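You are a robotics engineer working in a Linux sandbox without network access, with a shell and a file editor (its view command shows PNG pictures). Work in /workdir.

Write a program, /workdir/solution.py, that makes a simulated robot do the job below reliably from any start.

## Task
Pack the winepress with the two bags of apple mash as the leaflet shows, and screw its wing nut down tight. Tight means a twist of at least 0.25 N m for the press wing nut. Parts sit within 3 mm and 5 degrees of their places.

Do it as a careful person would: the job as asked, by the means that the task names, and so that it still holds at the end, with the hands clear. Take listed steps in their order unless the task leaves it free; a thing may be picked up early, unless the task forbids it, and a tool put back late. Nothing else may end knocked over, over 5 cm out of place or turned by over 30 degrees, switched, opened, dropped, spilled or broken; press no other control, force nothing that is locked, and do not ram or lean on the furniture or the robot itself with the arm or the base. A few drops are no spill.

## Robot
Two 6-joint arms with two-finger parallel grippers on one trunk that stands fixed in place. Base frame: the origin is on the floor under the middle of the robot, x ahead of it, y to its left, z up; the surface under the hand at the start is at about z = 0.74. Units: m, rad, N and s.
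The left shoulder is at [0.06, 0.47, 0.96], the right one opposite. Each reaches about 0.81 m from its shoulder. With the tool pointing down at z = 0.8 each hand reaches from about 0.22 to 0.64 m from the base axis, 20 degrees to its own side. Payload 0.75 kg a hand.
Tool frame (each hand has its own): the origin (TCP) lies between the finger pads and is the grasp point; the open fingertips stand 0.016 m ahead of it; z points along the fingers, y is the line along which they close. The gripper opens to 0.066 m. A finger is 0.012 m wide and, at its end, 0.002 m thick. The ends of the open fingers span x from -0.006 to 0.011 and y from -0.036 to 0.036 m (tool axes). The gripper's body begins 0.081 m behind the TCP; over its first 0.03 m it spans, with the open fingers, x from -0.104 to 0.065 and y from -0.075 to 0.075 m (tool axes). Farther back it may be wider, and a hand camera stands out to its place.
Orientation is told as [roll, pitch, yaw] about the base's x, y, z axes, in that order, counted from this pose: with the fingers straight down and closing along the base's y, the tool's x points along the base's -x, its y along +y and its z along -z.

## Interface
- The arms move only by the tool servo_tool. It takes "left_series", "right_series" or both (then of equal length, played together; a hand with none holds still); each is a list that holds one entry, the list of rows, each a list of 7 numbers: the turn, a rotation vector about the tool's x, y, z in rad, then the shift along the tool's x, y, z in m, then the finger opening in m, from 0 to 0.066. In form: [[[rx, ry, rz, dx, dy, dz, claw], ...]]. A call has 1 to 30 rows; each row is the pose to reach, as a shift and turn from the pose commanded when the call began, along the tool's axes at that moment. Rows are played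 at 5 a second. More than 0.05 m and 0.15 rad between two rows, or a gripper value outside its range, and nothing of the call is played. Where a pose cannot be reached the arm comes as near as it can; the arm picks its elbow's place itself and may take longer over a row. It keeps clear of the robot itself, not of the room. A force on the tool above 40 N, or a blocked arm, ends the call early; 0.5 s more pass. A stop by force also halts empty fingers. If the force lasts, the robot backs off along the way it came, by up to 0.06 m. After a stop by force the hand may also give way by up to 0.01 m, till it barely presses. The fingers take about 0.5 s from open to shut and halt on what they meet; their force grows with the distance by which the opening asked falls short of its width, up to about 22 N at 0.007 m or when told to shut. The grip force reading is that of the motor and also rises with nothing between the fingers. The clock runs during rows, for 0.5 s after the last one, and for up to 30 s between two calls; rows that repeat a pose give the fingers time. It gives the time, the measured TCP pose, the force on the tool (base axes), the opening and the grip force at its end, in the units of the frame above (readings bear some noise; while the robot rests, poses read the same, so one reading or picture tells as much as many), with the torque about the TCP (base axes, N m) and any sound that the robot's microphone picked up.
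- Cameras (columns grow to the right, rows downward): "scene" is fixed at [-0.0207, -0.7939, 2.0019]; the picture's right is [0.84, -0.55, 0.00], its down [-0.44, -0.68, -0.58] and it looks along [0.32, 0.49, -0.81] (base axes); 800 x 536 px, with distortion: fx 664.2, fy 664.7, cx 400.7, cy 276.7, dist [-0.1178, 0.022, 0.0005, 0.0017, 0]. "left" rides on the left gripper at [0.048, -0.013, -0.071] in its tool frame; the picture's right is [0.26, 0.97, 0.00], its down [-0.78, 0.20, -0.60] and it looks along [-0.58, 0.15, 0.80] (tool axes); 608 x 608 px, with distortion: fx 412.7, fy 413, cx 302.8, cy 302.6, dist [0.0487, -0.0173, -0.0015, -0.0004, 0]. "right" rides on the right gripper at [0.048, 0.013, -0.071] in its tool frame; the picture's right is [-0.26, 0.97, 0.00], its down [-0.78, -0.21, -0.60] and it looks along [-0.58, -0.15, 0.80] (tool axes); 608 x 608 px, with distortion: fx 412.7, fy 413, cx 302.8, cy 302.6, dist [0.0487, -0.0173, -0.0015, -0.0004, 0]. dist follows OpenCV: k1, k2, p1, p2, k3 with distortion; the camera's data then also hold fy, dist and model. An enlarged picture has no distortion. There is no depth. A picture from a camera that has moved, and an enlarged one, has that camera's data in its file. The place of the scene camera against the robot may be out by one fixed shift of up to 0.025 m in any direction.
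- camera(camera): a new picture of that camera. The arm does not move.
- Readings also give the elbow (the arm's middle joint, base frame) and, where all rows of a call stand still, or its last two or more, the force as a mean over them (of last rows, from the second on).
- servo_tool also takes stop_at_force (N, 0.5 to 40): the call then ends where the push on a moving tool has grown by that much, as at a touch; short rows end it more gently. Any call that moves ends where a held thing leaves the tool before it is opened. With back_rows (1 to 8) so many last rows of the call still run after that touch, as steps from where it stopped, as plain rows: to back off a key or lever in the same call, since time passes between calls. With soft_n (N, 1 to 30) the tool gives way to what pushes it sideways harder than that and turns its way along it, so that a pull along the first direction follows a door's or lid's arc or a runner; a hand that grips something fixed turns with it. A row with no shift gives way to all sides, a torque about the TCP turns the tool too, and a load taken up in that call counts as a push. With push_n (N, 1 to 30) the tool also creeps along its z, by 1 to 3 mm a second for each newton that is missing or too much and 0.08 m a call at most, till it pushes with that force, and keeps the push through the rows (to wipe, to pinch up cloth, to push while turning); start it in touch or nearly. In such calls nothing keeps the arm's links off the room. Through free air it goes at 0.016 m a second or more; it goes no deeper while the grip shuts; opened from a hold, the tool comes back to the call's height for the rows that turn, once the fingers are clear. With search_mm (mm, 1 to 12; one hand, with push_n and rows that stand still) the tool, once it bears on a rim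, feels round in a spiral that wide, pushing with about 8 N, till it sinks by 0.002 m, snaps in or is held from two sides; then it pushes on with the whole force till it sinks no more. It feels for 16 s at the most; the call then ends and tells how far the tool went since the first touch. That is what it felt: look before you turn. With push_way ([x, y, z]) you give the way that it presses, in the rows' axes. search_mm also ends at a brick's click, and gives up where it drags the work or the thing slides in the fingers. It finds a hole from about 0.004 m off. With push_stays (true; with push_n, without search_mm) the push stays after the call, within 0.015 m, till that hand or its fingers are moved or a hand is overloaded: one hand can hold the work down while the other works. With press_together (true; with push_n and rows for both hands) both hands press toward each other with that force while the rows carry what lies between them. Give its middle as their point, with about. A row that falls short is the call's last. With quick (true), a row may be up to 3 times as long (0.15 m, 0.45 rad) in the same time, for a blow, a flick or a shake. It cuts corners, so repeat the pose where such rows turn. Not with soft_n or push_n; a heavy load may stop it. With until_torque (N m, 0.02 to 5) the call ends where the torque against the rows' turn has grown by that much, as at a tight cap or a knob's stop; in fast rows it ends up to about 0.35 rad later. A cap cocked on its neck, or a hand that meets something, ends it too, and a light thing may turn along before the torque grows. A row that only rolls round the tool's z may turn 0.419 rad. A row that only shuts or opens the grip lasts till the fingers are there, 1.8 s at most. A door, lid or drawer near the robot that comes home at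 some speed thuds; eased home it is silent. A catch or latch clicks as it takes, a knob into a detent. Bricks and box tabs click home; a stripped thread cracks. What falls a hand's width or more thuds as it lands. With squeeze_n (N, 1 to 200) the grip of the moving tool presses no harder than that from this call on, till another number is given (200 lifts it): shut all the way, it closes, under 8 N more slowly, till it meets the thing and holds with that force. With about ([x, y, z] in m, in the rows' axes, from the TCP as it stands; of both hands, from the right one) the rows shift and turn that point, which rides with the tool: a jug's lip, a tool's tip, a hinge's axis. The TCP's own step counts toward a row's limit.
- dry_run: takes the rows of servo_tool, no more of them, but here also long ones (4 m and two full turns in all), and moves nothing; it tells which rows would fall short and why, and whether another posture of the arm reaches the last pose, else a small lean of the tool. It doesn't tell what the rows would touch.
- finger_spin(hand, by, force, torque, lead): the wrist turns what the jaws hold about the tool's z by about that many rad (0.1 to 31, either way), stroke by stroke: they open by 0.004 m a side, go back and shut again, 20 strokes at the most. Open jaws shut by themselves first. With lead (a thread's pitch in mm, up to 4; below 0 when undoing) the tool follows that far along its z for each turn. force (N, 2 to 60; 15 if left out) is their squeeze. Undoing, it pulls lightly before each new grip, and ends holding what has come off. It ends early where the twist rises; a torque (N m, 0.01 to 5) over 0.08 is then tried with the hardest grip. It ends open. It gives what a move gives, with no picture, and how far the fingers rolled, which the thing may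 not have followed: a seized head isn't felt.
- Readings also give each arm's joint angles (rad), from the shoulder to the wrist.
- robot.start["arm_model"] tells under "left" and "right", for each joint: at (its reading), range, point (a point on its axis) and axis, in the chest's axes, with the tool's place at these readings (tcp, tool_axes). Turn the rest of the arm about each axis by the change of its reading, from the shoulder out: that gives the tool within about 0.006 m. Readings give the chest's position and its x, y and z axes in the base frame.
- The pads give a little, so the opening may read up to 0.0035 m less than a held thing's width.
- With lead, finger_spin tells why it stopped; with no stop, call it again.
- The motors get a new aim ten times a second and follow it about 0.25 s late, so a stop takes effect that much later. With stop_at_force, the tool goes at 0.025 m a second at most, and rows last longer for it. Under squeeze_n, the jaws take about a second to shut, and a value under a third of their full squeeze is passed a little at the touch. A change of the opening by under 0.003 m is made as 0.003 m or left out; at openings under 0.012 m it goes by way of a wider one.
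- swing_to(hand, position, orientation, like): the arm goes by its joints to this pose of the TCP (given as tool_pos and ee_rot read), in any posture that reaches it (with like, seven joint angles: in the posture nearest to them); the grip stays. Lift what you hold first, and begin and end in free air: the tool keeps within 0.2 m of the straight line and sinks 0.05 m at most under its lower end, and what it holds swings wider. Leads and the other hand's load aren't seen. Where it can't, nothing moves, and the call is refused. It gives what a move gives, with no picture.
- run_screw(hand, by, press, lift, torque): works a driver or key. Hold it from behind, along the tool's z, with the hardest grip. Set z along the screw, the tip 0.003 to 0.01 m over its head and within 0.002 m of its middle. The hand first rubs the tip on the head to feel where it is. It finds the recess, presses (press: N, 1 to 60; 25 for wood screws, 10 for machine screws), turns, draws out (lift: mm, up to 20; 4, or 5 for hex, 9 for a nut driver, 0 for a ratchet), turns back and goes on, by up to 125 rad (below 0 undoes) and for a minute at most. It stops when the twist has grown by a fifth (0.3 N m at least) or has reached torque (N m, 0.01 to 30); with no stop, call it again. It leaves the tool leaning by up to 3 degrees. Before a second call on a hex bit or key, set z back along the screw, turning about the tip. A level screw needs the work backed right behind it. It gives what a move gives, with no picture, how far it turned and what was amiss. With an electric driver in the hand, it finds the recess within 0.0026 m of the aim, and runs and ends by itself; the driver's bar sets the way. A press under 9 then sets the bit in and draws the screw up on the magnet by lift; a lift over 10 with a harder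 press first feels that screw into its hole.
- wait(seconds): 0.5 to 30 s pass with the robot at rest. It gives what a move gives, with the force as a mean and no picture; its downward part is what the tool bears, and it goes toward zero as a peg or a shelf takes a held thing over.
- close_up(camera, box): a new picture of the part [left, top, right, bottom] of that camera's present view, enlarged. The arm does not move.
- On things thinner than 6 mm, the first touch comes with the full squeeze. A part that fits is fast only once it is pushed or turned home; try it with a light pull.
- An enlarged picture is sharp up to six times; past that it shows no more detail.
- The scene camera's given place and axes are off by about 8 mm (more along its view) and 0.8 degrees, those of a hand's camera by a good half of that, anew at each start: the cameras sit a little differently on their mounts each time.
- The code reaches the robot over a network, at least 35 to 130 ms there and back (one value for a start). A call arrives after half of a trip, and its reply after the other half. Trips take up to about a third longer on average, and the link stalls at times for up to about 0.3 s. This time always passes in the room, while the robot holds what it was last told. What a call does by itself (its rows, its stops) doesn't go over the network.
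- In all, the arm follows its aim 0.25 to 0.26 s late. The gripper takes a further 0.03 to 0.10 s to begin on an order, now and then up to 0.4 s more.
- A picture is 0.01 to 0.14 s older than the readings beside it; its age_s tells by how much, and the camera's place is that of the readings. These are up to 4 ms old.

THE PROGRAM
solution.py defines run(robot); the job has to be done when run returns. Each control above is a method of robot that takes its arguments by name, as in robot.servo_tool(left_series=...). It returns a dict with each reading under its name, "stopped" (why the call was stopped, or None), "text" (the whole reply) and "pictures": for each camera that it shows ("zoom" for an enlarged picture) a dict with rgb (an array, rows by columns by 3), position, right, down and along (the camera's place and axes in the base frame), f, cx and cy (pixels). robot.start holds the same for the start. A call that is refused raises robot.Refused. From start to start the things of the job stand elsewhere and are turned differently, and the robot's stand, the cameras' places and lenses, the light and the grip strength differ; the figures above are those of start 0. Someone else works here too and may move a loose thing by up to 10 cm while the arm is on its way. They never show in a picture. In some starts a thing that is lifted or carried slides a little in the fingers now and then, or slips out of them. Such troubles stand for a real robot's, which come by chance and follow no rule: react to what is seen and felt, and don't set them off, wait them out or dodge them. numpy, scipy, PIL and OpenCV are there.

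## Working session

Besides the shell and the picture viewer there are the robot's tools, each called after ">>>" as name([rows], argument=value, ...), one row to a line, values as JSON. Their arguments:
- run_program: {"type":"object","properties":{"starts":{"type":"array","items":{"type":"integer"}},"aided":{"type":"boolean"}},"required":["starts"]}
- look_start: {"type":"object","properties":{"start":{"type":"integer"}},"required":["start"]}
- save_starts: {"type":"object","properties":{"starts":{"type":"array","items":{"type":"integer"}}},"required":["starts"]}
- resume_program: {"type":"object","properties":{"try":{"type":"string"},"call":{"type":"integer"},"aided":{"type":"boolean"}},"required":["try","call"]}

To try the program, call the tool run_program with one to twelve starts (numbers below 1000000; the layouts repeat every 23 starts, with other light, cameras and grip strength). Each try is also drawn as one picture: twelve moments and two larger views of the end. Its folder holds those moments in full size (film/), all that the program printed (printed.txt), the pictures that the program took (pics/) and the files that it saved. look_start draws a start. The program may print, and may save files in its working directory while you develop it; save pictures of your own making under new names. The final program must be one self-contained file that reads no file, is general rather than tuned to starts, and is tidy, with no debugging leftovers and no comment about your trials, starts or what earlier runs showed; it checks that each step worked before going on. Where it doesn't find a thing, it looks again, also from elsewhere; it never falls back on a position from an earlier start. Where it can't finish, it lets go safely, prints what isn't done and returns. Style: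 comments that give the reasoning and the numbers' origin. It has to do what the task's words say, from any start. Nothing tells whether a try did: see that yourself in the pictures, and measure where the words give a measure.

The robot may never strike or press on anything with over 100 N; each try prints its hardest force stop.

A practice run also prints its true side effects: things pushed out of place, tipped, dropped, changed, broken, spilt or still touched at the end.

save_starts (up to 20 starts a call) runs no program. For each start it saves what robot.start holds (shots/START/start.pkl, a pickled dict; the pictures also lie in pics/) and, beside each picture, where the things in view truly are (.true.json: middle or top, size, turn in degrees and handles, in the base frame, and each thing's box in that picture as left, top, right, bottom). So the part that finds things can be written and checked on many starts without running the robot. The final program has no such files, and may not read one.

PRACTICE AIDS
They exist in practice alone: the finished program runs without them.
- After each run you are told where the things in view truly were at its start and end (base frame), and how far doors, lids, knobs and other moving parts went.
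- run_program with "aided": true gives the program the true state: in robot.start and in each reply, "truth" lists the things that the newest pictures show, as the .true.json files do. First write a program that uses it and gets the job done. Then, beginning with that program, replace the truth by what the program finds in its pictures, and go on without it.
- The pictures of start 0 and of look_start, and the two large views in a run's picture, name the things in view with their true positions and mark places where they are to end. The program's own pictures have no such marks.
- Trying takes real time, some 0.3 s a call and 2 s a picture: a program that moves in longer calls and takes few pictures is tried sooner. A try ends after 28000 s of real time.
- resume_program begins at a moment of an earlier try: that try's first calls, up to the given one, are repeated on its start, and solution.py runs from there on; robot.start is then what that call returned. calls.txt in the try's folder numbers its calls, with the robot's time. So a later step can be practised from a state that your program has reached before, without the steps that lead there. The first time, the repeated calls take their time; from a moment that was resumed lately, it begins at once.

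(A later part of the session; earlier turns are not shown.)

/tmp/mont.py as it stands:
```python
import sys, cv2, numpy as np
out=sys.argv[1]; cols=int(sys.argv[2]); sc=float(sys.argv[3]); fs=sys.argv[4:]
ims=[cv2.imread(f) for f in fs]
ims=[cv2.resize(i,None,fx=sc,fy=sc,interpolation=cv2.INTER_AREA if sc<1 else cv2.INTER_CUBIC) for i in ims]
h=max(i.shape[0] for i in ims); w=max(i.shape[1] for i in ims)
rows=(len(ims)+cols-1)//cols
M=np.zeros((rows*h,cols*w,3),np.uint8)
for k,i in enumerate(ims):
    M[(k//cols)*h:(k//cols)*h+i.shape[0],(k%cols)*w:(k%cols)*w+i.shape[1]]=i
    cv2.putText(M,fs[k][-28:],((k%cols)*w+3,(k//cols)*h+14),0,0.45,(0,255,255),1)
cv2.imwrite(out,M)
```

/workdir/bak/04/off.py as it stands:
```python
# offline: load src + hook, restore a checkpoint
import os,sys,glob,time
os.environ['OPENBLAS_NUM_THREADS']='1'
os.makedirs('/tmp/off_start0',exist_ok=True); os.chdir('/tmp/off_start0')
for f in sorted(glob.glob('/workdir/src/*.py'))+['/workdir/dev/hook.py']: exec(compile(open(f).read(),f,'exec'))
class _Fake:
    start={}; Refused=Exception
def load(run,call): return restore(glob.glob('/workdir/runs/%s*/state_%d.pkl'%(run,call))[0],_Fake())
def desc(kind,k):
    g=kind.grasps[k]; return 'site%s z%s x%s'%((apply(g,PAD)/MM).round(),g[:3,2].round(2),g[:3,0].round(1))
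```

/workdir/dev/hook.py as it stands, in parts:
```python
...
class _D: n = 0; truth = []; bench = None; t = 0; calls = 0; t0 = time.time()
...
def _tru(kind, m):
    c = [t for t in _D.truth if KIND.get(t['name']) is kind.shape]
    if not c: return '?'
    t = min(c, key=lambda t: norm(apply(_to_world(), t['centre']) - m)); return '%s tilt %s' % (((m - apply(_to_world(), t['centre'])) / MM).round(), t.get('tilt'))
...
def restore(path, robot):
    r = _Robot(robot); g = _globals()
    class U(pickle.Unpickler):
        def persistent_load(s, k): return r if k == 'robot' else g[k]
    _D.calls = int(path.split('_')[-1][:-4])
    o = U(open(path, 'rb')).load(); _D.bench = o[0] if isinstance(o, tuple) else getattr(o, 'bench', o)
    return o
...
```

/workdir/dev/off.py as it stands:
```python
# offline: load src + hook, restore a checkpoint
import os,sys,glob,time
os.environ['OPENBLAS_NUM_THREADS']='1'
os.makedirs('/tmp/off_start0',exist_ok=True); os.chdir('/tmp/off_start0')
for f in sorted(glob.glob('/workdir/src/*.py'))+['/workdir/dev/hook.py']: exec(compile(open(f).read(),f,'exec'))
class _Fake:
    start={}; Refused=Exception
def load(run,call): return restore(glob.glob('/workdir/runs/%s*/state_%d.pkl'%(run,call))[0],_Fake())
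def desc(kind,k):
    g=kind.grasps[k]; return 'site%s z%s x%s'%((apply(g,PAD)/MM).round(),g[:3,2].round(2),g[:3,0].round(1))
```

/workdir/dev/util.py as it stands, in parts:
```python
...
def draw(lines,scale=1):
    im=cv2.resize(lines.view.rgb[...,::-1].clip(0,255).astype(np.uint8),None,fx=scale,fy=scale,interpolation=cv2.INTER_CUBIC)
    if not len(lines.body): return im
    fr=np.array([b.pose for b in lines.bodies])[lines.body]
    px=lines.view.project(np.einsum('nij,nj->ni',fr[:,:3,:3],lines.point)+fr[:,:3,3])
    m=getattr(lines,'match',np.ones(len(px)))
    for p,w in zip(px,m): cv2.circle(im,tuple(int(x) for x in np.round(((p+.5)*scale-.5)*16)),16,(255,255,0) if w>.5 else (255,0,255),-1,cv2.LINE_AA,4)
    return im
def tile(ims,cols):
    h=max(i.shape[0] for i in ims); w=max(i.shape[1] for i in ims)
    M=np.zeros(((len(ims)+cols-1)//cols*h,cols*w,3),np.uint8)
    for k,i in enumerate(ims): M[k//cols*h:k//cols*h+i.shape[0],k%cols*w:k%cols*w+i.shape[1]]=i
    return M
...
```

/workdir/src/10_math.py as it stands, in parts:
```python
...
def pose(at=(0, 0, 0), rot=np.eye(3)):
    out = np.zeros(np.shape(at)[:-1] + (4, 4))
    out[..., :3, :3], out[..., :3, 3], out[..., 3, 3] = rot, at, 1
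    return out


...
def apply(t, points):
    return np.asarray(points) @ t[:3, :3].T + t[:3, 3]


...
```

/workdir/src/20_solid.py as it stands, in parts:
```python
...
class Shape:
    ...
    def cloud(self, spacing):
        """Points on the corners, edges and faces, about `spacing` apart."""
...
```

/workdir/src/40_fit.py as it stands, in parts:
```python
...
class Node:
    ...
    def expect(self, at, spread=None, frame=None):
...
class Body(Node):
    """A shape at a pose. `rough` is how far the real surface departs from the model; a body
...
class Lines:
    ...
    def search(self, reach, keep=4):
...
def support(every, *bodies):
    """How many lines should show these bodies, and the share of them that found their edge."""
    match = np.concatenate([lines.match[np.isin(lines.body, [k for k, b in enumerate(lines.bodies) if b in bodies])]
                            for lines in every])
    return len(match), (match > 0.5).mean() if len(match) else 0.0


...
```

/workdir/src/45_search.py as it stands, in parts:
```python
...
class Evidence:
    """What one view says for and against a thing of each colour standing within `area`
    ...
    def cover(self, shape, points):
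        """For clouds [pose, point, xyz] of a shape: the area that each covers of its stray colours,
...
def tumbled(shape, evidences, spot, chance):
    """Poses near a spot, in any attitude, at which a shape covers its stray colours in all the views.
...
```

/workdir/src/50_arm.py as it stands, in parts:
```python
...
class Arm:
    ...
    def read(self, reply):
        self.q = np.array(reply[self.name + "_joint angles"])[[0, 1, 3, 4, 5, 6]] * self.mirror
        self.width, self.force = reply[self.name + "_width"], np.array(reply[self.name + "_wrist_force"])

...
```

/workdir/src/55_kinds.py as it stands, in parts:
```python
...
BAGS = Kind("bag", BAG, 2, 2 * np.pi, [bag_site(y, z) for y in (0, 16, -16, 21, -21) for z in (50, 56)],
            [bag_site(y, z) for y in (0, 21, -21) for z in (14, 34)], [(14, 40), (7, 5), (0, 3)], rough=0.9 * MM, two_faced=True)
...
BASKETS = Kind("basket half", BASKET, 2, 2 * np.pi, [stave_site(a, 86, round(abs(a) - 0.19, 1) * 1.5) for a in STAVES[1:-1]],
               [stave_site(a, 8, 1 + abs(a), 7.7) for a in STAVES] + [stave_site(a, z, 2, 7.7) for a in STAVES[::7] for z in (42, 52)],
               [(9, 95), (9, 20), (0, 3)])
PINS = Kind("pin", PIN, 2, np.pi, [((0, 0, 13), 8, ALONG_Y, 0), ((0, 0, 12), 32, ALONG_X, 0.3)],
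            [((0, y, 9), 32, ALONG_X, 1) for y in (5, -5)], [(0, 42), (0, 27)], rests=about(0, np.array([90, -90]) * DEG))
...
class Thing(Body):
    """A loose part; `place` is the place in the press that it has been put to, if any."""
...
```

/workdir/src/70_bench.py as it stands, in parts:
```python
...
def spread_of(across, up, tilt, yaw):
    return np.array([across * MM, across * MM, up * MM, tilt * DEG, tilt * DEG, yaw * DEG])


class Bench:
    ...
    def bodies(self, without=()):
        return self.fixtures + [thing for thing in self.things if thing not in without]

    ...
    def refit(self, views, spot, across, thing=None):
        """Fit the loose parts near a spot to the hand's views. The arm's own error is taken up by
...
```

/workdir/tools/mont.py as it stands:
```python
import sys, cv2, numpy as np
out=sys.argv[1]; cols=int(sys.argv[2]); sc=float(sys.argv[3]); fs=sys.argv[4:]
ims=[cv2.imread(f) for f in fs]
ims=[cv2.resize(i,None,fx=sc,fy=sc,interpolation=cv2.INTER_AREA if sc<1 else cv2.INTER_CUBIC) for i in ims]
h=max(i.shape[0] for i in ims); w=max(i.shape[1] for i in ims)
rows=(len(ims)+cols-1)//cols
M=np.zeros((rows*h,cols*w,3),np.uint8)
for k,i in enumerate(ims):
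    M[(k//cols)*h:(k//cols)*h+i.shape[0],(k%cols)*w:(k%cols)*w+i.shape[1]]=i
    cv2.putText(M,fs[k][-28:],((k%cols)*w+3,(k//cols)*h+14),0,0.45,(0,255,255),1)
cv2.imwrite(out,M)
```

View /tmp/m.png

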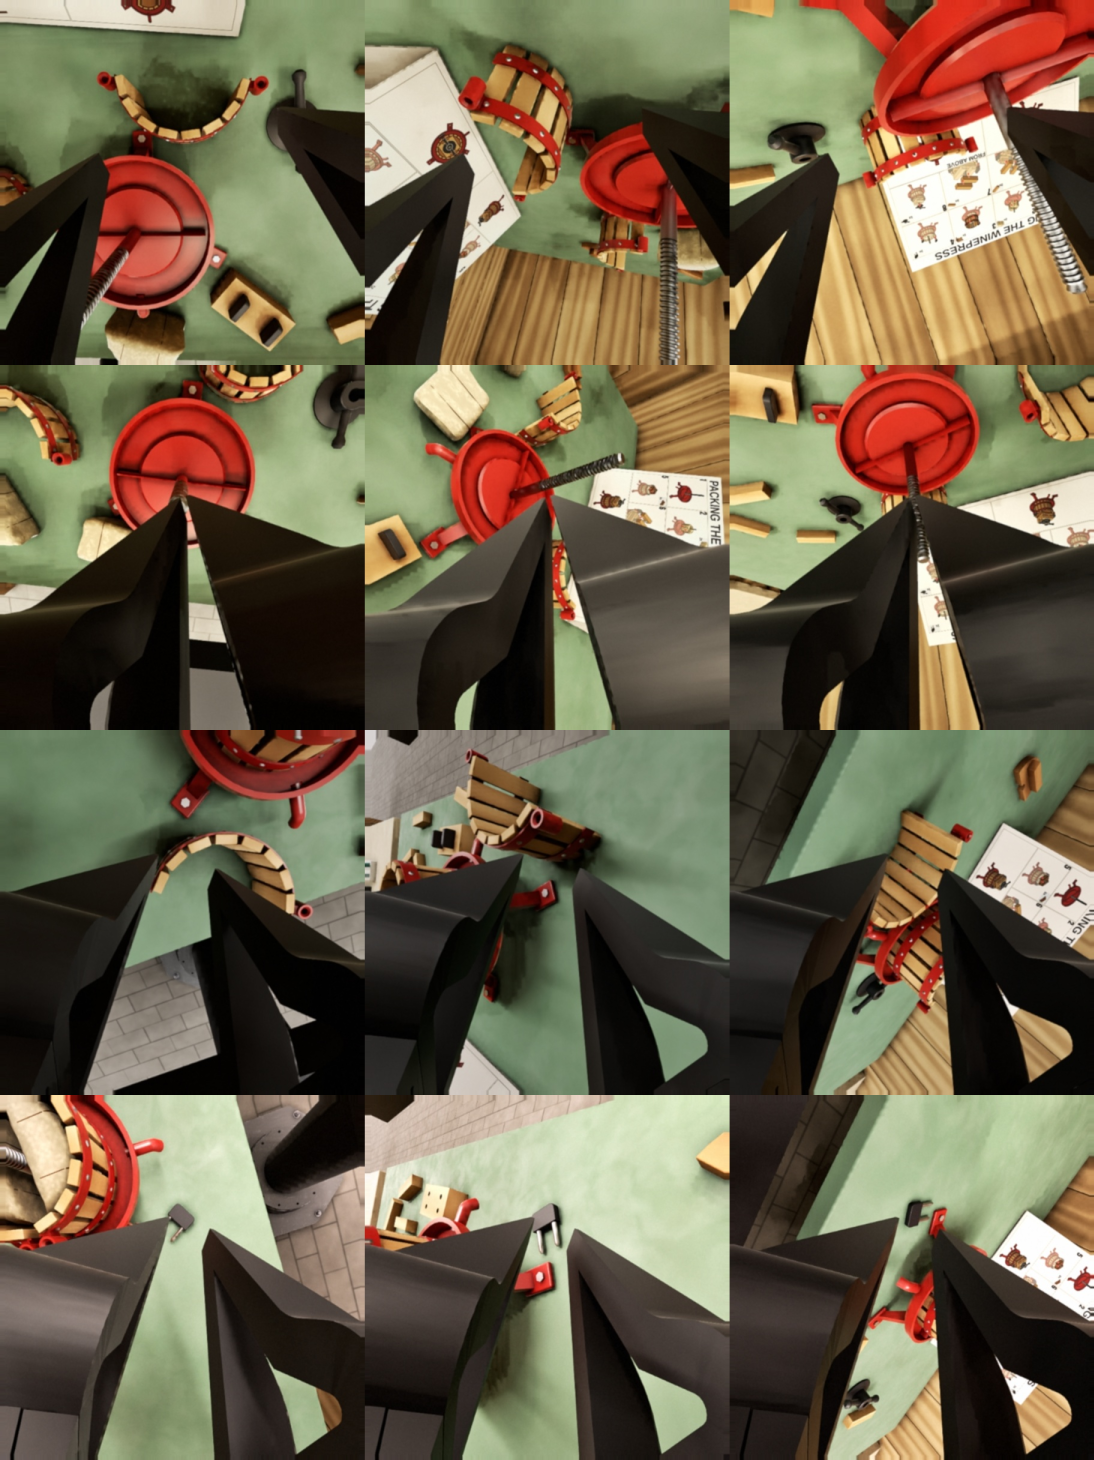

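```bash
cd /workdir && cat > dev/exam.py <<'EOF'
exec(open('/workdir/dev/off.py').read())
def exam(run,call):
    global _START
    d=glob.glob('/workdir/runs/%s'%run)[0]; _START=int(d.split('start')[-1])
    b,views,spot,truth=restore(d+'/exam_%d.pkl'%call,_Fake()); _D.truth=truth
    return b,views,spot
fit=_fit
EOF
cat > /tmp/t.py <<'EOF'
exec(open('/workdir/dev/exam.py').read())
rows=[]
for run,call,kind in (('020_start9',280,BASKETS),('020_start2302',69,BASKETS),('020_start16',436,PINS),('020_start2302',110,BAGS)):
    b,views,spot=exam(run,call); b.refit(views,spot,5); shape=kind.shape
    hiders=[Body(x.shape,x.pose) for x in b.bodies()]; ev=[Evidence(v,hiders,b.area) for v in views]; t0=time.time()
    C=tumbled(shape,ev,spot,b.chance); print(run,kind.name,'%.1fs'%(time.time()-t0))
    for i,at in enumerate(C[:5]):
        cov=lambda at:sum(e.cover(shape,apply(at,shape.cloud(shape.radius/9))[None].astype(np.float32))[0] for e in ev)/(3*shape.radius**2)
        t=Thing(kind,at); t.expect(at,spread_of(6,6,8,8),pose(t.middle)); every=fit(views,[t]+hiders,(9,4,2))
        print('  ',at[2,:3],'%.2f'%cov(at),_tru(kind,apply(at,shape.middle)),'->',t.pose[2,:3],'%.2f'%cov(t.pose),_tru(kind,t.middle),'%d %.2f'%support(every,t),[round(support([l],t)[1],2) for l in every])
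        if i==0: rows.append(cv2.resize(tile([draw(l) for l in every],3),None,fx=.6,fy=.6,interpolation=cv2.INTER_AREA))
cv2.imwrite('/tmp/m.png',np.vstack(rows))
EOF
python3 /tmp/t.py 2>&1 | sed 's/np.float64//g' | cut -c1-190
```

```text
020_start9 basket half 1.4s
   [-0.03  0.06 -1.  ] 0.42 [-11.  -5.   4.] tilt 0 -> [-0.07  0.02 -1.  ] 0.35 [-8. -6.  3.] tilt 0 923 0.36 [(0.61), (0.37), (0.15)]
   [ 0.76 -0.5   0.41] 0.32 [-16.   9.  29.] tilt 0 -> [ 0.78 -0.46  0.42] 0.30 [-16.   8.  30.] tilt 0 937 0.17 [(0.17), (0.19), (0.15)]
   [ 0.81  0.52 -0.28] 0.29 [-21.  10.  33.] tilt 0 -> [ 0.84  0.47 -0.27] 0.19 [-18.  11.  36.] tilt 0 978 0.17 [(0.11), (0.15), (0.26)]
   [ 0.71  0.55 -0.44] 0.23 [-42.   6.  40.] tilt 0 -> [ 0.7   0.59 -0.39] 0.18 [-44.   4.  39.] tilt 0 478 0.13 [(0.06), (0.17), (0.17)]
   [ 0.41 -0.64  0.65] 0.22 [-53. -20.  37.] tilt 0 -> [ 0.37 -0.65  0.66] 0.15 [-54. -18.  37.] tilt 0 653 0.23 [(0.23), (0.2), (0.31)]
020_start2302 basket half 1.3s
   [0.23 0.33 0.92] 0.65 [-93.  65. 163.] tilt 0 -> [0.27 0.35 0.89] 0.60 [-94.  64. 160.] tilt 0 979 0.19 [(0.21), (0.22), (0.15)]
   [-0.92  0.15 -0.36] 0.64 [-113.   59.  155.] tilt 0 -> [-0.93  0.14 -0.34] 0.61 [-114.   59.  155.] tilt 0 1082 0.08 [(0.12), (0.09), (0.05)]
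   [ 0.97  0.13 -0.19] 0.63 [-109.   55.  151.] tilt 0 -> [ 0.97  0.12 -0.19] 0.55 [-110.   58.  150.] tilt 0 1086 0.14 [(0.17), (0.09), (0.16)]
   [ 0.34 -0.56  0.76] 0.62 [-114.   62.  156.] tilt 0 -> [ 0.35 -0.55  0.76] 0.60 [-113.   63.  157.] tilt 0 1017 0.14 [(0.08), (0.18), (0.16)]
   [-0.95 -0.29 -0.07] 0.61 [-115.  103.  144.] tilt 0 -> [-0.96 -0.29 -0.03] 0.58 [-114.  102.  145.] tilt 0 539 0.12 [(0.39), (0.07), (0.17)]
020_start16 pin 1.6s
   [-0.02 -0.75  0.66] 1.51 [-196.   -8.   20.] tilt 90 -> [ 0.04 -0.76  0.64] 1.46 [-195.   -8.   20.] tilt 90 162 0.09 [(0.07), 0.0, (0.1)]
   [-0.13  0.69  0.71] 1.50 [-194.  -12.   21.] tilt 90 -> [-0.16  0.64  0.75] 1.43 [-195.  -13.   24.] tilt 90 147 0.13 [(0.09), 0.0, (0.16)]
   [0.5  0.61 0.61] 1.49 [-193.  -17.   17.] tilt 90 -> [0.55 0.6  0.59] 1.43 [-191.  -16.   18.] tilt 90 148 0.12 [(0.1), 0.0, (0.13)]
   [ 0.67  0.66 -0.34] 1.49 [-196.  -15.   18.] tilt 90 -> [ 0.66  0.68 -0.32] 1.41 [-195.  -13.   19.] tilt 90 166 0.13 [(0.16), 0.0, (0.11)]
   [-0.33  0.72  0.61] 1.47 [-194.  -11.   15.] tilt 90 -> [-0.31  0.67  0.68] 1.43 [-193.  -12.   14.] tilt 90 154 0.10 [(0.07), 0.0, (0.11)]
020_start2302 bag 2.2s
   [-0.51  0.73  0.45] 0.58 [-12. -23.  34.] tilt 90 -> [-0.47  0.71  0.53] 0.53 [-13. -24.  34.] tilt 90 42 0.79 [(0.8), (0.78), 0.0]
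   [-0.22  0.68 -0.7 ] 0.58 [ -1. -19.  28.] tilt 90 -> [-0.32  0.7  -0.63] 0.54 [ -0. -21.  25.] tilt 90 48 0.83 [(0.75), (0.84), 0.0]
   [ 0.27 -0.68  0.68] 0.57 [  0. -23.  36.] tilt 90 -> [ 0.31 -0.75  0.59] 0.49 [  2. -30.  35.] tilt 90 37 0.89 [(0.83), (0.9), 0.0]
   [ 0.87 -0.02  0.49] 0.56 [-6.  3. 23.] tilt 90 -> [0.95 0.03 0.3 ] 0.51 [-2.  4. 23.] tilt 90 65 0.80 [(0.76), (0.81), 0.0]
   [-0.56 -0.75 -0.35] 0.56 [-10. -15.  25.] tilt 90 -> [-0.56 -0.71 -0.43] 0.50 [-12. -11.  21.] tilt 90 63 0.68 [(0.56), (0.72), 0.0]
```

```bash
cd /workdir && sed -n '/^\[9[5-9] /,/^\[126 /p' runs/020_start9/log.txt | cut -c1-180; grep -nE "^ *(10[7-9]|11[0-4]) " runs/020_start9/calls.txt | cut -c1-200; sed -n '/^\[70[0-9] /,/^\[738 /p' runs/020_start16/log.txt | cut -c1-180 | tail -8; cat > /tmp/t.py <<'EOF'
exec(open('/workdir/dev/off.py').read())
np.set_printoptions(precision=3)
M=pickle.load(open('/workdir/runs/020_start9/moves.pkl','rb'))
for m in M:
    if 106<=m[9]<=118: print(m[9],m[6],'q0',m[1],'goal-q0',m[2]-m[1],'sent-goal',m[3]-m[2],'goal-q',m[2]-m[4],m[8])
EOF
python3 /tmp/t.py
```

```text
[95 170] PICK bag right [0.44 0.14 0.77] site [ 30. -21.  56.] lean 44 
[99 177]   locate f80 bag 48 1.00 err (-0.5 -3.7 -0.2 | 0.3 t0.0)
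[103 181]   locate f81 bag 128 1.00 err (-0.2 -3.5 -0.2 | 0.2 t0.1)
[107 185]   locate f82 bag 215 1.00 err (0.1 -3.5 -0.2 | 0.2 t0.1)
[112 190]   load f83 True 0.99 slid <0.1 -0.7 -0.2 | -0.6 -0.4 -0.3> err (0.7 -3.4 -0.5 | -0.0 t0.2) f77 449 0.93 fix [-0.7  0.6 -0.1] 0.36 w 41.0 F [ 3.1  4.5 -3.7]
[113 192] STOPPED servo_tool stopped in row 8 (right hand): the arm was blocked; the commanded pose is now the measured one
[113 192] TROUBLE f83 the right arm was stopped: stopped in row 8 (right hand): the arm was blocked; the commanded pose is now the measured one
[117 196]   load f84 True 0.99 slid <0.2 -0.7 -0.1 | -0.6 -0.4 -0.4> err (0.6 -3.2 0.7 | -0.8 t6.4)  w 41.0 F [-0.2  0.4 -3.8]
[121 204]   load f85 True 0.99 slid <0.1 -0.8 -0.2 | -0.7 -0.4 -0.3> err (0.3 -2.4 1.1 | 0.1 t0.3)  w 41.0 F [-1.  -2.2 -1.6]
[126 211]   locate f86 bag 38 1.00 err (0.2 -1.4 0.2 | -0.2 t0.0)
107:107 184.7 s camera
108:108 186.2 s servo_tool
109:109 187.7 s servo_tool
110:110 188.7 s servo_tool
111:111 189.6 s servo_tool
112:112 189.7 s camera
113:113 192.2 s servo_tool
114:114 193.0 s swing_to
[709 1039]  guided <-0.4 -0.2 0.5 | -0.0 -0.2 0.2> true <0.0 0.0 1.0 | 0.0>
[715 1046]   load f400 True 0.92 slid <1.2 -0.8 1.9 | 0.9 -4.1 -1.4> err (-0.5 0.5 2.2 | -1.2 t3.3) f396 620 0.90 fix [ 0.3 -0.1 -0.1] 0.13 w 22.9 F [-2.5 -3.7 -0.1]
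[721 1052]   load f405 True 0.93 slid <1.0 -1.0 3.2 | 1.3 -8.2 -1.7> err (-0.4 0.8 2.7 | -2.1 t4.0) f401 631 0.87 fix [-0.1 -0.1 -0.3] 0.06 w 22.9 F [-0.7 -1.1  0. ]
[727 1058]   load f410 True 0.91 slid <1.0 -0.8 4.7 | 1.2 -12.2 -1.0> err (-0.1 -0.5 3.4 | -1.2 t3.8) f406 566 0.86 fix [-0.1 -0.1 -1.2] 0.47 w 22.9 F [-4.3 -4.7  3.4]
[727 1058]  guided <0.1 0.5 0.4 | -0.4 -3.8 0.8> true <-0.0 0.0 -3.0 | 2.0>tilt1
[729 1061]   load f415 True 0.88 slid <1.0 -0.9 6.1 | 1.5 -15.6 -1.2> err (-0.6 0.3 3.0 | -1.3 t3.9) f411 564 0.87 fix [-0.4 -0.3 -0.4] 0.18 w 22.9 F [-4.4 -3.7  4.5]
[730 1063] TROUBLE f415 the right arm can't reach there
[738 1070] survey done; missing [] cpu 68
106 None q0 [ 0.972  1.15   0.682  0.257  0.541 -0.326] goal-q0 [-0.004 -0.002  0.005  0.01  -0.004 -0.007] sent-goal [-0.004 -0.05   0.005  0.01  -0.006 -0.006] goal-q [-0.001  0.001 -0.006  0.002  0.006  0.   ] [ 4.5  7.  -2.4]
109 bag q0 [ 0.967  1.145  0.693  0.276  0.541 -0.339] goal-q0 [ 0.001 -0.028 -0.005 -0.021  0.025  0.021] sent-goal [-0.001 -0.049 -0.001  0.008 -0.01  -0.004] goal-q [ 0.001 -0.012 -0.001 -0.    -0.003  0.003] [ 1.7  2.1 -4.9]
110 bag q0 [ 0.967  1.129  0.689  0.255  0.569 -0.321] goal-q0 [ 0.001 -0.012 -0.001 -0.    -0.003  0.003] sent-goal [ 0.001 -0.059 -0.001  0.007 -0.002 -0.   ] goal-q [-0.001 -0.005  0.     0.007 -0.013 -0.009] [ 1.1  0.8 -4. ]
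111 bag q0 [ 0.969  1.122  0.688  0.248  0.579 -0.309] goal-q0 [-0.001 -0.005  0.     0.007 -0.013 -0.009] sent-goal [ 0.    -0.064 -0.001  0.015 -0.012 -0.008] goal-q [-0.001  0.007 -0.003 -0.005  0.001  0.003] [ 3.1  4.5 -3.7]
116 bag q0 [ 0.909  1.101  0.703  0.237  0.653 -0.298] goal-q0 [-0.    -0.027 -0.008 -0.01   0.034  0.013] sent-goal [ 0.    -0.043 -0.014 -0.003  0.004  0.003] goal-q [-0.    -0.017  0.004 -0.    -0.009 -0.001] [-0.2  0.4 -3.8]
118 bag q0 [ 0.909  1.091  0.691  0.227  0.696 -0.284] goal-q0 [ 0.053 -0.232  0.43  -0.179 -0.244  0.303] sent-goal [ 0.003 -0.05   0.004 -0.003 -0.008  0.002] goal-q [-0.001 -0.003  0.002  0.004 -0.009  0.002] [ 3.6  4.3 -3.3]
```

```bash
cd /workdir && cat > dev/acc.py <<'EOF'
# per put: estimated and true deviation at the last guide, after pressing home and after release
import re,sys,glob,numpy as np
num=lambda s:[float(x) for x in re.findall(r'-?\d+\.?\d*',s)]
rows={}
for d in sorted(sum((glob.glob('/workdir/runs/'+p+'*') for p in sys.argv[1:] if p!='-v'),[])):
    g=l=None
    for line in open(d+'/log.txt'):
        if 'PICK' in line: lean=re.search(r'lean (\d+)',line)[1]; arm='l' if ' left ' in line else 'r'
        if ' guided' in line: g=re.findall(r'<([^>]*)>',line)
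        if ' load f' in line: l=line
        m=re.search(r'PUT f\d+ (\D+) (True|False) \d+ \S+ <([^>]*)> TRUE <([^>]*)>',line)
        if m and g and len(g)==2 and '(' in l:
            ge,gt,pe,pt=num(g[0]),num(g[1]),num(m[3]),num(m[4]); le=num(re.search(r'err \(([^)]*)\)',l)[1]); g=None
            rows.setdefault(m[1],[]).append([ge[0],ge[1],ge[5],gt[0],gt[1],gt[2],gt[3],pe[0],pe[1],pe[5],pt[0],pt[1],pt[3]])
            if '-v' in sys.argv: print(d[-8:],m[1][:3],arm,lean,np.array(rows[m[1]][-1]))
np.set_printoptions(precision=1,suppress=True,linewidth=200,sign=' ',floatmode='fixed')
print('             guide est x y yaw | guide true x y z yaw | move on release x y yaw | inspect error x y yaw | final true x y yaw')
for k,r in rows.items():
    r=np.array(r); T=np.c_[r[:,:7],r[:,10:13]-r[:,[3,4,6]],r[:,7:10]-r[:,10:13],r[:,10:13]]
    for name,v in (('mean',T.mean(0)),('sd',T.std(0))): print('%-4s%3d %-4s'%(k[:3],len(r),name),v[:3],v[3:7],v[7:10],v[10:13],v[13:],'max %.1f'%np.hypot(r[:,10],r[:,11]).max() if name=='sd' else '')
EOF
python3 dev/acc.py 020
```

```text
             guide est x y yaw | guide true x y z yaw | move on release x y yaw | inspect error x y yaw | final true x y yaw
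bag  14 mean [-0.1 -0.2 -0.0] [-0.6 -0.3 -0.5 -0.1] [ 0.1  0.1 -0.1] [ 0.3  0.0  0.0] [-0.6 -0.1 -0.2] 
bag  14 sd   [ 0.9  0.4  0.2] [ 1.3  0.6  1.3  1.2] [ 1.4  0.6  0.3] [ 0.4  0.5  0.9] [ 1.0  0.6  1.2] max 2.0
bas  13 mean [-0.0  0.1 -0.2] [-0.4  0.0 -0.3 -0.2] [-0.1  0.2  0.2] [ 0.3 -0.1 -0.0] [-0.5  0.2  0.1] 
bas  13 sd   [ 0.6  0.8  0.3] [ 0.9  1.0  1.4  0.4] [ 0.8  1.4  0.4] [ 0.6  0.5  0.2] [ 0.9  1.1  0.3] max 2.1
pin  10 mean [-0.3 -0.4 -0.0] [-0.8 -0.3  0.0  0.1] [ 0.2  0.7 -0.3] [-0.2 -0.1  0.0] [-0.6  0.4 -0.2] 
pin  10 sd   [ 1.4  1.0  0.2] [ 2.5  1.1  2.4  0.5] [ 2.1  1.4  1.1] [ 0.4  0.4  0.5] [ 2.9  1.0  1.4] max 9.3
boa   9 mean [ 0.4 -0.2 -0.1] [ 0.4 -0.3 -1.0  0.2] [-1.0  0.3 -0.2] [-0.1 -0.0  0.0] [-0.6  0.0  0.0] 
boa   9 sd   [ 1.0  0.9  0.3] [ 1.4  0.8  1.2  0.4] [ 1.9  1.2  1.1] [ 0.4  0.7  0.3] [ 1.1  0.7  1.2] max 2.5
blo  16 mean [-0.1  0.1 -0.0] [ 0.1  0.2 -0.2  0.1] [-0.1  0.0  0.1] [-0.2 -0.1 -0.1] [ 0.0  0.2  0.2] 
blo  16 sd   [ 0.3  0.5  0.2] [ 0.6  0.6  1.1  0.5] [ 0.9  1.2  0.3] [ 0.6  0.5  0.3] [ 0.9  0.9  0.4] max 2.2
win   4 mean [ 0.3 -0.5  0.1] [-0.1 -0.9 -1.2  0.0] [ 0.1  0.9  1.5] [-0.1  0.3 -0.1] [ 0.0  0.0  1.5] 
win   4 sd   [ 0.7  0.7  0.1] [ 1.1  1.0  1.8  0.0] [ 1.1  1.0  2.1] [ 0.4  0.5  0.3] [ 0.0  0.0  2.1] max 0.0
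```

```bash
cd /workdir && sed -n '/PICK/,/^\[112 .*PUT/p' runs/020_start14/log.txt | head -24 | cut -c1-170; python3 tools/mont.py 2>&1 | head -3; python3 - <<'EOF'
import cv2,numpy as np
ims=[cv2.imread('/workdir/runs/020_start14/f%04d.jpg'%n) for n in (63,64,65,80)]
cv2.imwrite('/tmp/m.png',np.vstack([np.hstack(ims[:2]),np.hstack(ims[2:])]))
EOF
```

```text
[58 150] PICK bag left [0.58 0.13 0.77] site [30. 21. 56.] lean 44 
[60 155]   locate f59 bag 38 1.00 err (3.5 -2.9 1.0 | 2.7 t0.1)
[66 162]   locate f60 bag 112 1.00 err (3.5 -1.9 2.1 | 2.7 t0.3)
[68 164]   locate f61 bag 157 1.00 err (3.2 -1.2 2.5 | 2.3 t0.4)
[75 171]   load f62 True 1.00 slid <0.1 0.7 0.2 | 0.3 -0.3 0.1> err (3.8 -0.2 2.1 | 3.9 t0.7)  w 41.5 F [-4.3  1.  -1. ]
[79 178]   load f64 True 1.00 slid <0.2 0.8 0.3 | 0.4 -0.5 0.1> err (1.6 -0.4 -0.5 | 3.2 t0.8) f63 228 0.88 fix [-1.6 -0.3 -1.2] 0.16 w 41.5 F [-3.4  0.9 -1.8]
[85 184]   load f66 True 1.00 slid <0.1 0.9 0.0 | 0.6 -0.4 0.1> err (2.4 -0.3 0.4 | 3.7 t0.6) f65 186 0.92 fix [-1.2  0.  -1.1] 0.15 w 41.5 F [-4.3  3.3 -2.2]
[91 189]   load f68 True 1.00 slid <0.1 0.8 0.1 | 0.5 -0.5 0.1> err (1.9 -1.4 -0.3 | 3.3 t0.1) f67 229 0.87 fix [-1.2 -0.1 -1. ] 0.15 w 41.5 F [ 0.3 -0.7 -1.4]
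[91 189]  guided <0.8 1.5 -3.3 | 0.1 -0.1 0.3> true <-1.0 3.0 -3.0 | -3.0>tilt1
[93 192]   load f70 True 1.00 slid <0.1 0.8 0.1 | 0.4 -0.5 0.1> err (1.4 -0.7 -0.7 | 3.9 t0.2) f69 263 0.81 fix [-1.4 -0.7 -1.1] 0.10 w 41.5 F [-0.3  0.3 -0.8]
[93 192]  guided <0.4 0.2 0.3 | 0.2 0.0 -0.1> true <-1.0 1.0 1.0 | -4.0>tilt1
[99 197]   load f72 True 1.00 slid <0.1 0.8 0.1 | 0.5 -0.4 0.1> err (1.6 -0.6 -1.0 | 3.2 t0.5) f71 241 0.84 fix [-1.3 -0.9 -1.4] 0.29 w 41.5 F [ 7.1 -5.1 -3.9]
[105 202]   load f74 True 0.98 slid <0.1 0.8 0.0 | 0.5 -0.4 0.1> err (2.3 -0.7 -0.4 | 3.8 t0.0) f73 246 0.85 fix [-1.3 -0.6 -1.4] 0.16 w 41.5 F [-3.2  3.1 -2.7]
[105 202]  guided <0.2 0.2 0.6 | -0.0 -0.0 -0.2> true <-2.0 1.0 1.0 | -4.0>tilt1
[107 204]   load f76 True 0.95 slid <0.1 0.8 0.1 | 0.5 -0.4 0.1> err (2.3 -1.0 -0.9 | 3.8 t0.2) f75 248 0.84 fix [-1.4 -0.9 -1.3] 0.22 w 41.5 F [ 0.7  0.3 -0.7]
[112 209] PUT f80 bag True 107 0.95 <-1.0 0.6 -0.0 | 0.0 0.0 -1.0> TRUE <-2.0 -0.0 0.0 | -4.0> real 112
[113 209] PICK bag left [0.31 0.17 0.77] site [ 30. -21.  56.] lean 20 
[115 213]   locate f81 bag 89 1.00 err (-1.4 -0.9 0.6 | -0.6 t0.1)
[119 217]   locate f82 bag 194 1.00 err (-1.4 -0.8 1.2 | -0.6 t0.2)
[122 220]   locate f83 bag 316 0.99 err (-1.4 -1.0 1.7 | -0.6 t0.4)
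[125 224]   load f84 True 1.00 slid <0.1 -0.2 0.4 | 0.4 -0.3 -0.4> err (-1.0 -0.3 1.9 | -1.1 t0.6) f78 314 0.88 fix [-0.7 -1.  -0.7] 0.16 w 41.0 F [ 0.1 -1.  -4.2]
[128 231]   load f86 True 0.99 slid <0.1 -0.0 0.5 | -0.3 -0.3 0.3> err (-0.2 -0.5 0.6 | 0.4 t0.7) f85 184 0.85 fix [-1.5 -0.1 -1.4] 0.29 w 41.0 F [-3.2  4.8 -3. ]
[134 237]   load f88 True 0.99 slid <0.1 -0.0 0.4 | -0.3 -0.3 0.3> err (0.5 0.3 0.6 | 0.2 t0.3) f87 171 0.89 fix [-0.8 -0.1 -1. ] 0.20 w 41.0 F [ 1.6 -0.9 -3.7]
[134 237]  guided <-1.5 0.3 -0.4 | 0.2 0.2 0.2> true <-2.0 -0.0 -1.0 | 0.0>tilt1
Traceback (most recent call last):
  File "/workdir/tools/mont.py", line 2, in <module>
    out=sys.argv[1]; cols=int(sys.argv[2]); sc=float(sys.argv[3]); fs=sys.argv[4:]
```

View /tmp/m.png

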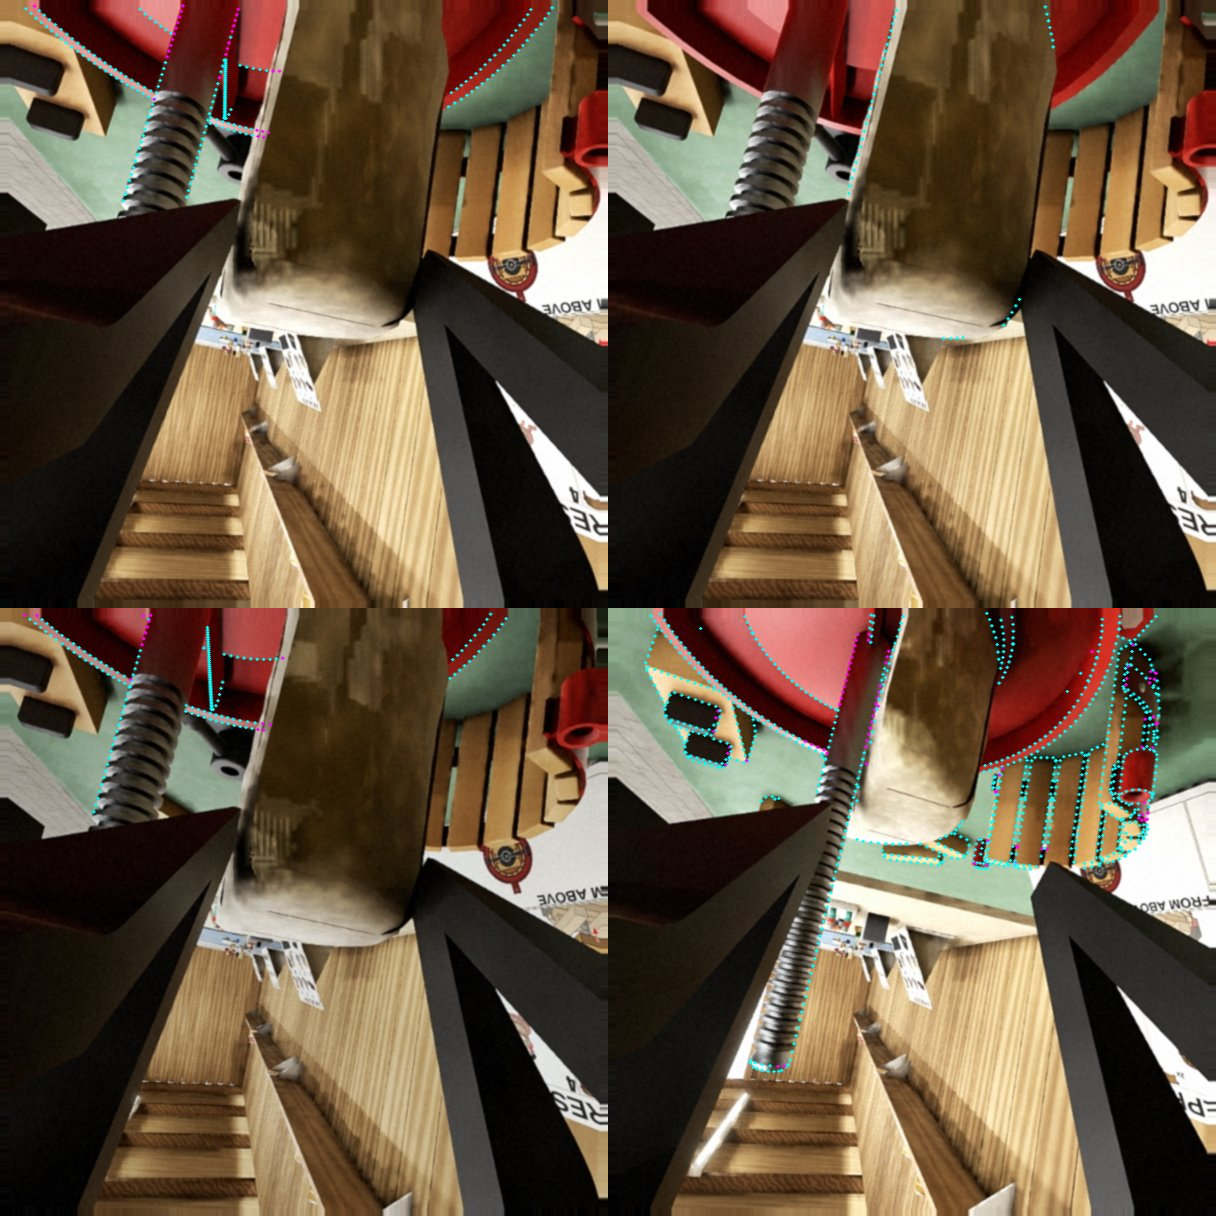

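```bash
cd /workdir; wc -l src/*; cat src/00* src/10_math.py src/20_solid.py 2>/dev/null
```

```text
    86 src/10_math.py
   103 src/20_solid.py
    86 src/25_parts.py
    96 src/35_view.py
   210 src/40_fit.py
   146 src/45_search.py
   231 src/50_arm.py
   112 src/55_kinds.py
   142 src/60_room.py
   206 src/65_plan.py
   351 src/70_bench.py
   118 src/75_crank.py
   301 src/80_job.py
  2188 total
from functools import lru_cache

import cv2
import numpy as np
from scipy import ndimage
from scipy.optimize import least_squares
from scipy.sparse.csgraph import dijkstra
from scipy.spatial import ConvexHull
from scipy.spatial.transform import Rotation

MM = 1e-3
DEG = np.pi / 180
TABLE = 0.74                        # height of the work top, from the task sheet
UP = np.array([0.0, 0.0, 1.0])


# ---------------------------------------------------------------- poses (4 x 4 matrices)

def turn(vector):
    return cv2.Rodrigues(np.asarray(vector, float))[0]


def turn_of(rot):
    return Rotation.from_matrix(rot).as_rotvec()


def about(axis, angle):
    """Rotations about x, y or z (axis 0, 1, 2) for an array of angles."""
    out, i, j = np.zeros(np.shape(angle) + (3, 3)), (axis + 1) % 3, (axis + 2) % 3
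    out[..., axis, axis] = 1
    out[..., i, i] = out[..., j, j] = np.cos(angle)
    out[..., j, i], out[..., i, j] = np.sin(angle), -np.sin(angle)
    return out


def pose(at=(0, 0, 0), rot=np.eye(3)):
    out = np.zeros(np.shape(at)[:-1] + (4, 4))
    out[..., :3, :3], out[..., :3, 3], out[..., 3, 3] = rot, at, 1
    return out


def flat(x=0.0, y=0.0, z=0.0, yaw=0.0):
    return pose((x, y, z), about(2, yaw))


def inv(t):
    return pose(-t[:3, :3].T @ t[:3, 3], t[:3, :3].T)


def apply(t, points):
    return np.asarray(points) @ t[:3, :3].T + t[:3, 3]


def step(six):
    """The pose for a shift (first three numbers) and a rotation vector (last three)."""
    return pose(six[:3], turn(six[3:]))


def step_of(t):
    return np.r_[t[:3, 3], turn_of(t[:3, :3])]


def shifted(t, by):
    return pose(t[..., :3, 3] + by, t[..., :3, :3])


def yaw_of(t):
    return np.arctan2(t[1, 0] - t[0, 1], t[0, 0] + t[1, 1])


def wrap(angle, period=2 * np.pi):
    return (angle + period / 2) % period - period / 2


def norm(v):
    return np.linalg.norm(v, axis=-1)


def unit(v):
    return v / np.maximum(norm(v), 1e-12)[..., None]


def square(axes):
    """The rotation nearest to three rounded axes."""
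    u, _, v = np.linalg.svd(np.array(axes, float).T)
    return u @ v


# ---------------------------------------------------------------- solids

GREEN, RED, WOOD, BROWN, CLOTH, BLACK, PAPER, OTHER = range(8)


class Shape:
    """A union of convex pieces, each given as (colour, its corners in mm)."""

    def __init__(self, pieces):
        corners, edges, sides, planes, owner = [], [], [], [], []
        for index, (_, points) in enumerate(pieces):
            points = np.reshape(points, (-1, 3)) * MM
            hull = ConvexHull(points)
            # Triangles that lie in one plane make one face, and only edges between faces are kept.
            face = (abs(hull.equations[:, None] - hull.equations).max(-1) < 1e-6).argmax(1)
            first, face = np.unique(face, return_inverse=True)
            triangle, corner = np.nonzero(face[:, None] < face[hull.neighbors])
            edges.append(sum(map(len, corners)) + hull.simplices[triangle[:, None], (corner[:, None] + (1, 2)) % 3])
            sides.append(sum(map(len, planes)) + np.c_[face[triangle], face[hull.neighbors[triangle, corner]]])
            owner += [index] * len(triangle)
            corners.append(points)
            planes.append(hull.equations[first] * (1, 1, 1, -1))
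        self.pieces = corners
        self.colour = np.array([colour for colour, _ in pieces])
        self.corners, self.planes = np.vstack(corners), np.vstack(planes)
        self.edges, self.sides, self.owner = np.vstack(edges), np.vstack(sides), np.array(owner)
        self.middles = np.array([(p.min(0) + p.max(0)) / 2 for p in corners])
        self.radii = np.array([norm(p - m).max() for p, m in zip(corners, self.middles)])
        self.middle = (self.corners.min(0) + self.corners.max(0)) / 2
        self.half = self.corners.max(0) - self.middle
        self.radius = norm(self.corners - self.middle).max()
        self.piece_planes, self.firsts = planes, np.cumsum([0] + [len(p) for p in planes[:-1]])

    def distance(self, points):
        """A lower bound of each point's distance from the shape; below zero inside it."""
        beyond = points @ self.planes[:, :3].T.astype(np.float32) - self.planes[:, 3].astype(np.float32)
        return np.maximum.reduceat(beyond, self.firsts, axis=1).min(1)

    @lru_cache
    def cloud(self, spacing):
        """Points on the corners, edges and faces, about `spacing` apart."""
        points = [self.corners] + [np.linspace(a, b, int(norm(b - a) / spacing) + 2) for a, b in self.corners[self.edges]]
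        for corners, planes in zip(self.pieces, self.piece_planes):
            grid = np.stack(np.meshgrid(*map(np.arange, corners.min(0), corners.max(0), [spacing] * 3)), -1).reshape(-1, 3)
            beyond = grid @ planes[:, :3].T - planes[:, 3]
            skin = (beyond.max(1) < 1e-6) & (beyond.max(1) > -spacing)
            points.append((grid - beyond.max(1)[:, None] * planes[beyond.argmax(1), :3])[skin])
        points = np.vstack(points)
        first = np.unique(np.round(points / spacing), axis=0, return_index=True)[1]
        return points[np.union1d(first, np.arange(len(self.corners) if len(self.corners) < 50 else 0))]

    def cast(self, origin, rays):
        """Distance, piece and face normal at which each unit ray first meets the shape."""
        depth, piece = np.full(len(rays), np.inf), np.zeros(len(rays), int)
        normal = np.zeros((len(rays), 3))
        to = self.middles - origin
        near = (rays @ to.T) ** 2 > (to ** 2).sum(1) - self.radii ** 2
        for index in np.flatnonzero(near.any(0)):
            which, planes = np.flatnonzero(near[:, index]), self.piece_planes[index]
            slope = rays[which] @ planes[:, :3].T
            reach = (planes[:, 3] - planes[:, :3] @ origin) / np.where(slope == 0, 1e-12, slope)
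            enter = np.where(slope < 0, reach, -np.inf)
            leave = np.where(slope >= 0, reach, np.inf).min(1)
            face, first = enter.argmax(1), enter.max(1)
            hit = (first < leave) & (first > 0) & (first < depth[which])
            which = which[hit]
            depth[which], piece[which], normal[which] = first[hit], index, planes[face[hit], :3]
        return depth, piece, normal


def prism(outline, low, high):
    return [[(x, y, z) for x, y in outline] for z in (low, high)]


def box(x0, x1, y0, y1, z0, z1):
    return prism([(x0, y0), (x1, y0), (x1, y1), (x0, y1)], z0, z1)


def arc(radius, start, end, count):
    return [(radius * np.cos(a), radius * np.sin(a)) for a in np.linspace(start, end, count)]


def lathe(profile, count, x=0.0, y=0.0):
    """A round piece about an upright axis; profile lists (radius, height)."""
    return [[(x + u, y + v, z) for u, v in arc(r, 0, 2 * np.pi, count + 1)[:-1]] for r, z in profile]


def hoop(section, start, end, count):
    """The pieces of a ring about z; section lists (radius, height)."""
    cuts = np.linspace(start, end, count + 1)
    return [[[(r * np.cos(a), r * np.sin(a), z) for r, z in section] for a in ends] for ends in zip(cuts, cuts[1:])]


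def turned(rings, vector):
    return np.array(rings, float) @ turn(vector).T


def segment(radius, cut, count):
    """The part of a circle beyond the line x = cut."""
    half = np.arccos(cut / radius)
    return arc(radius, -half, half, count)
```

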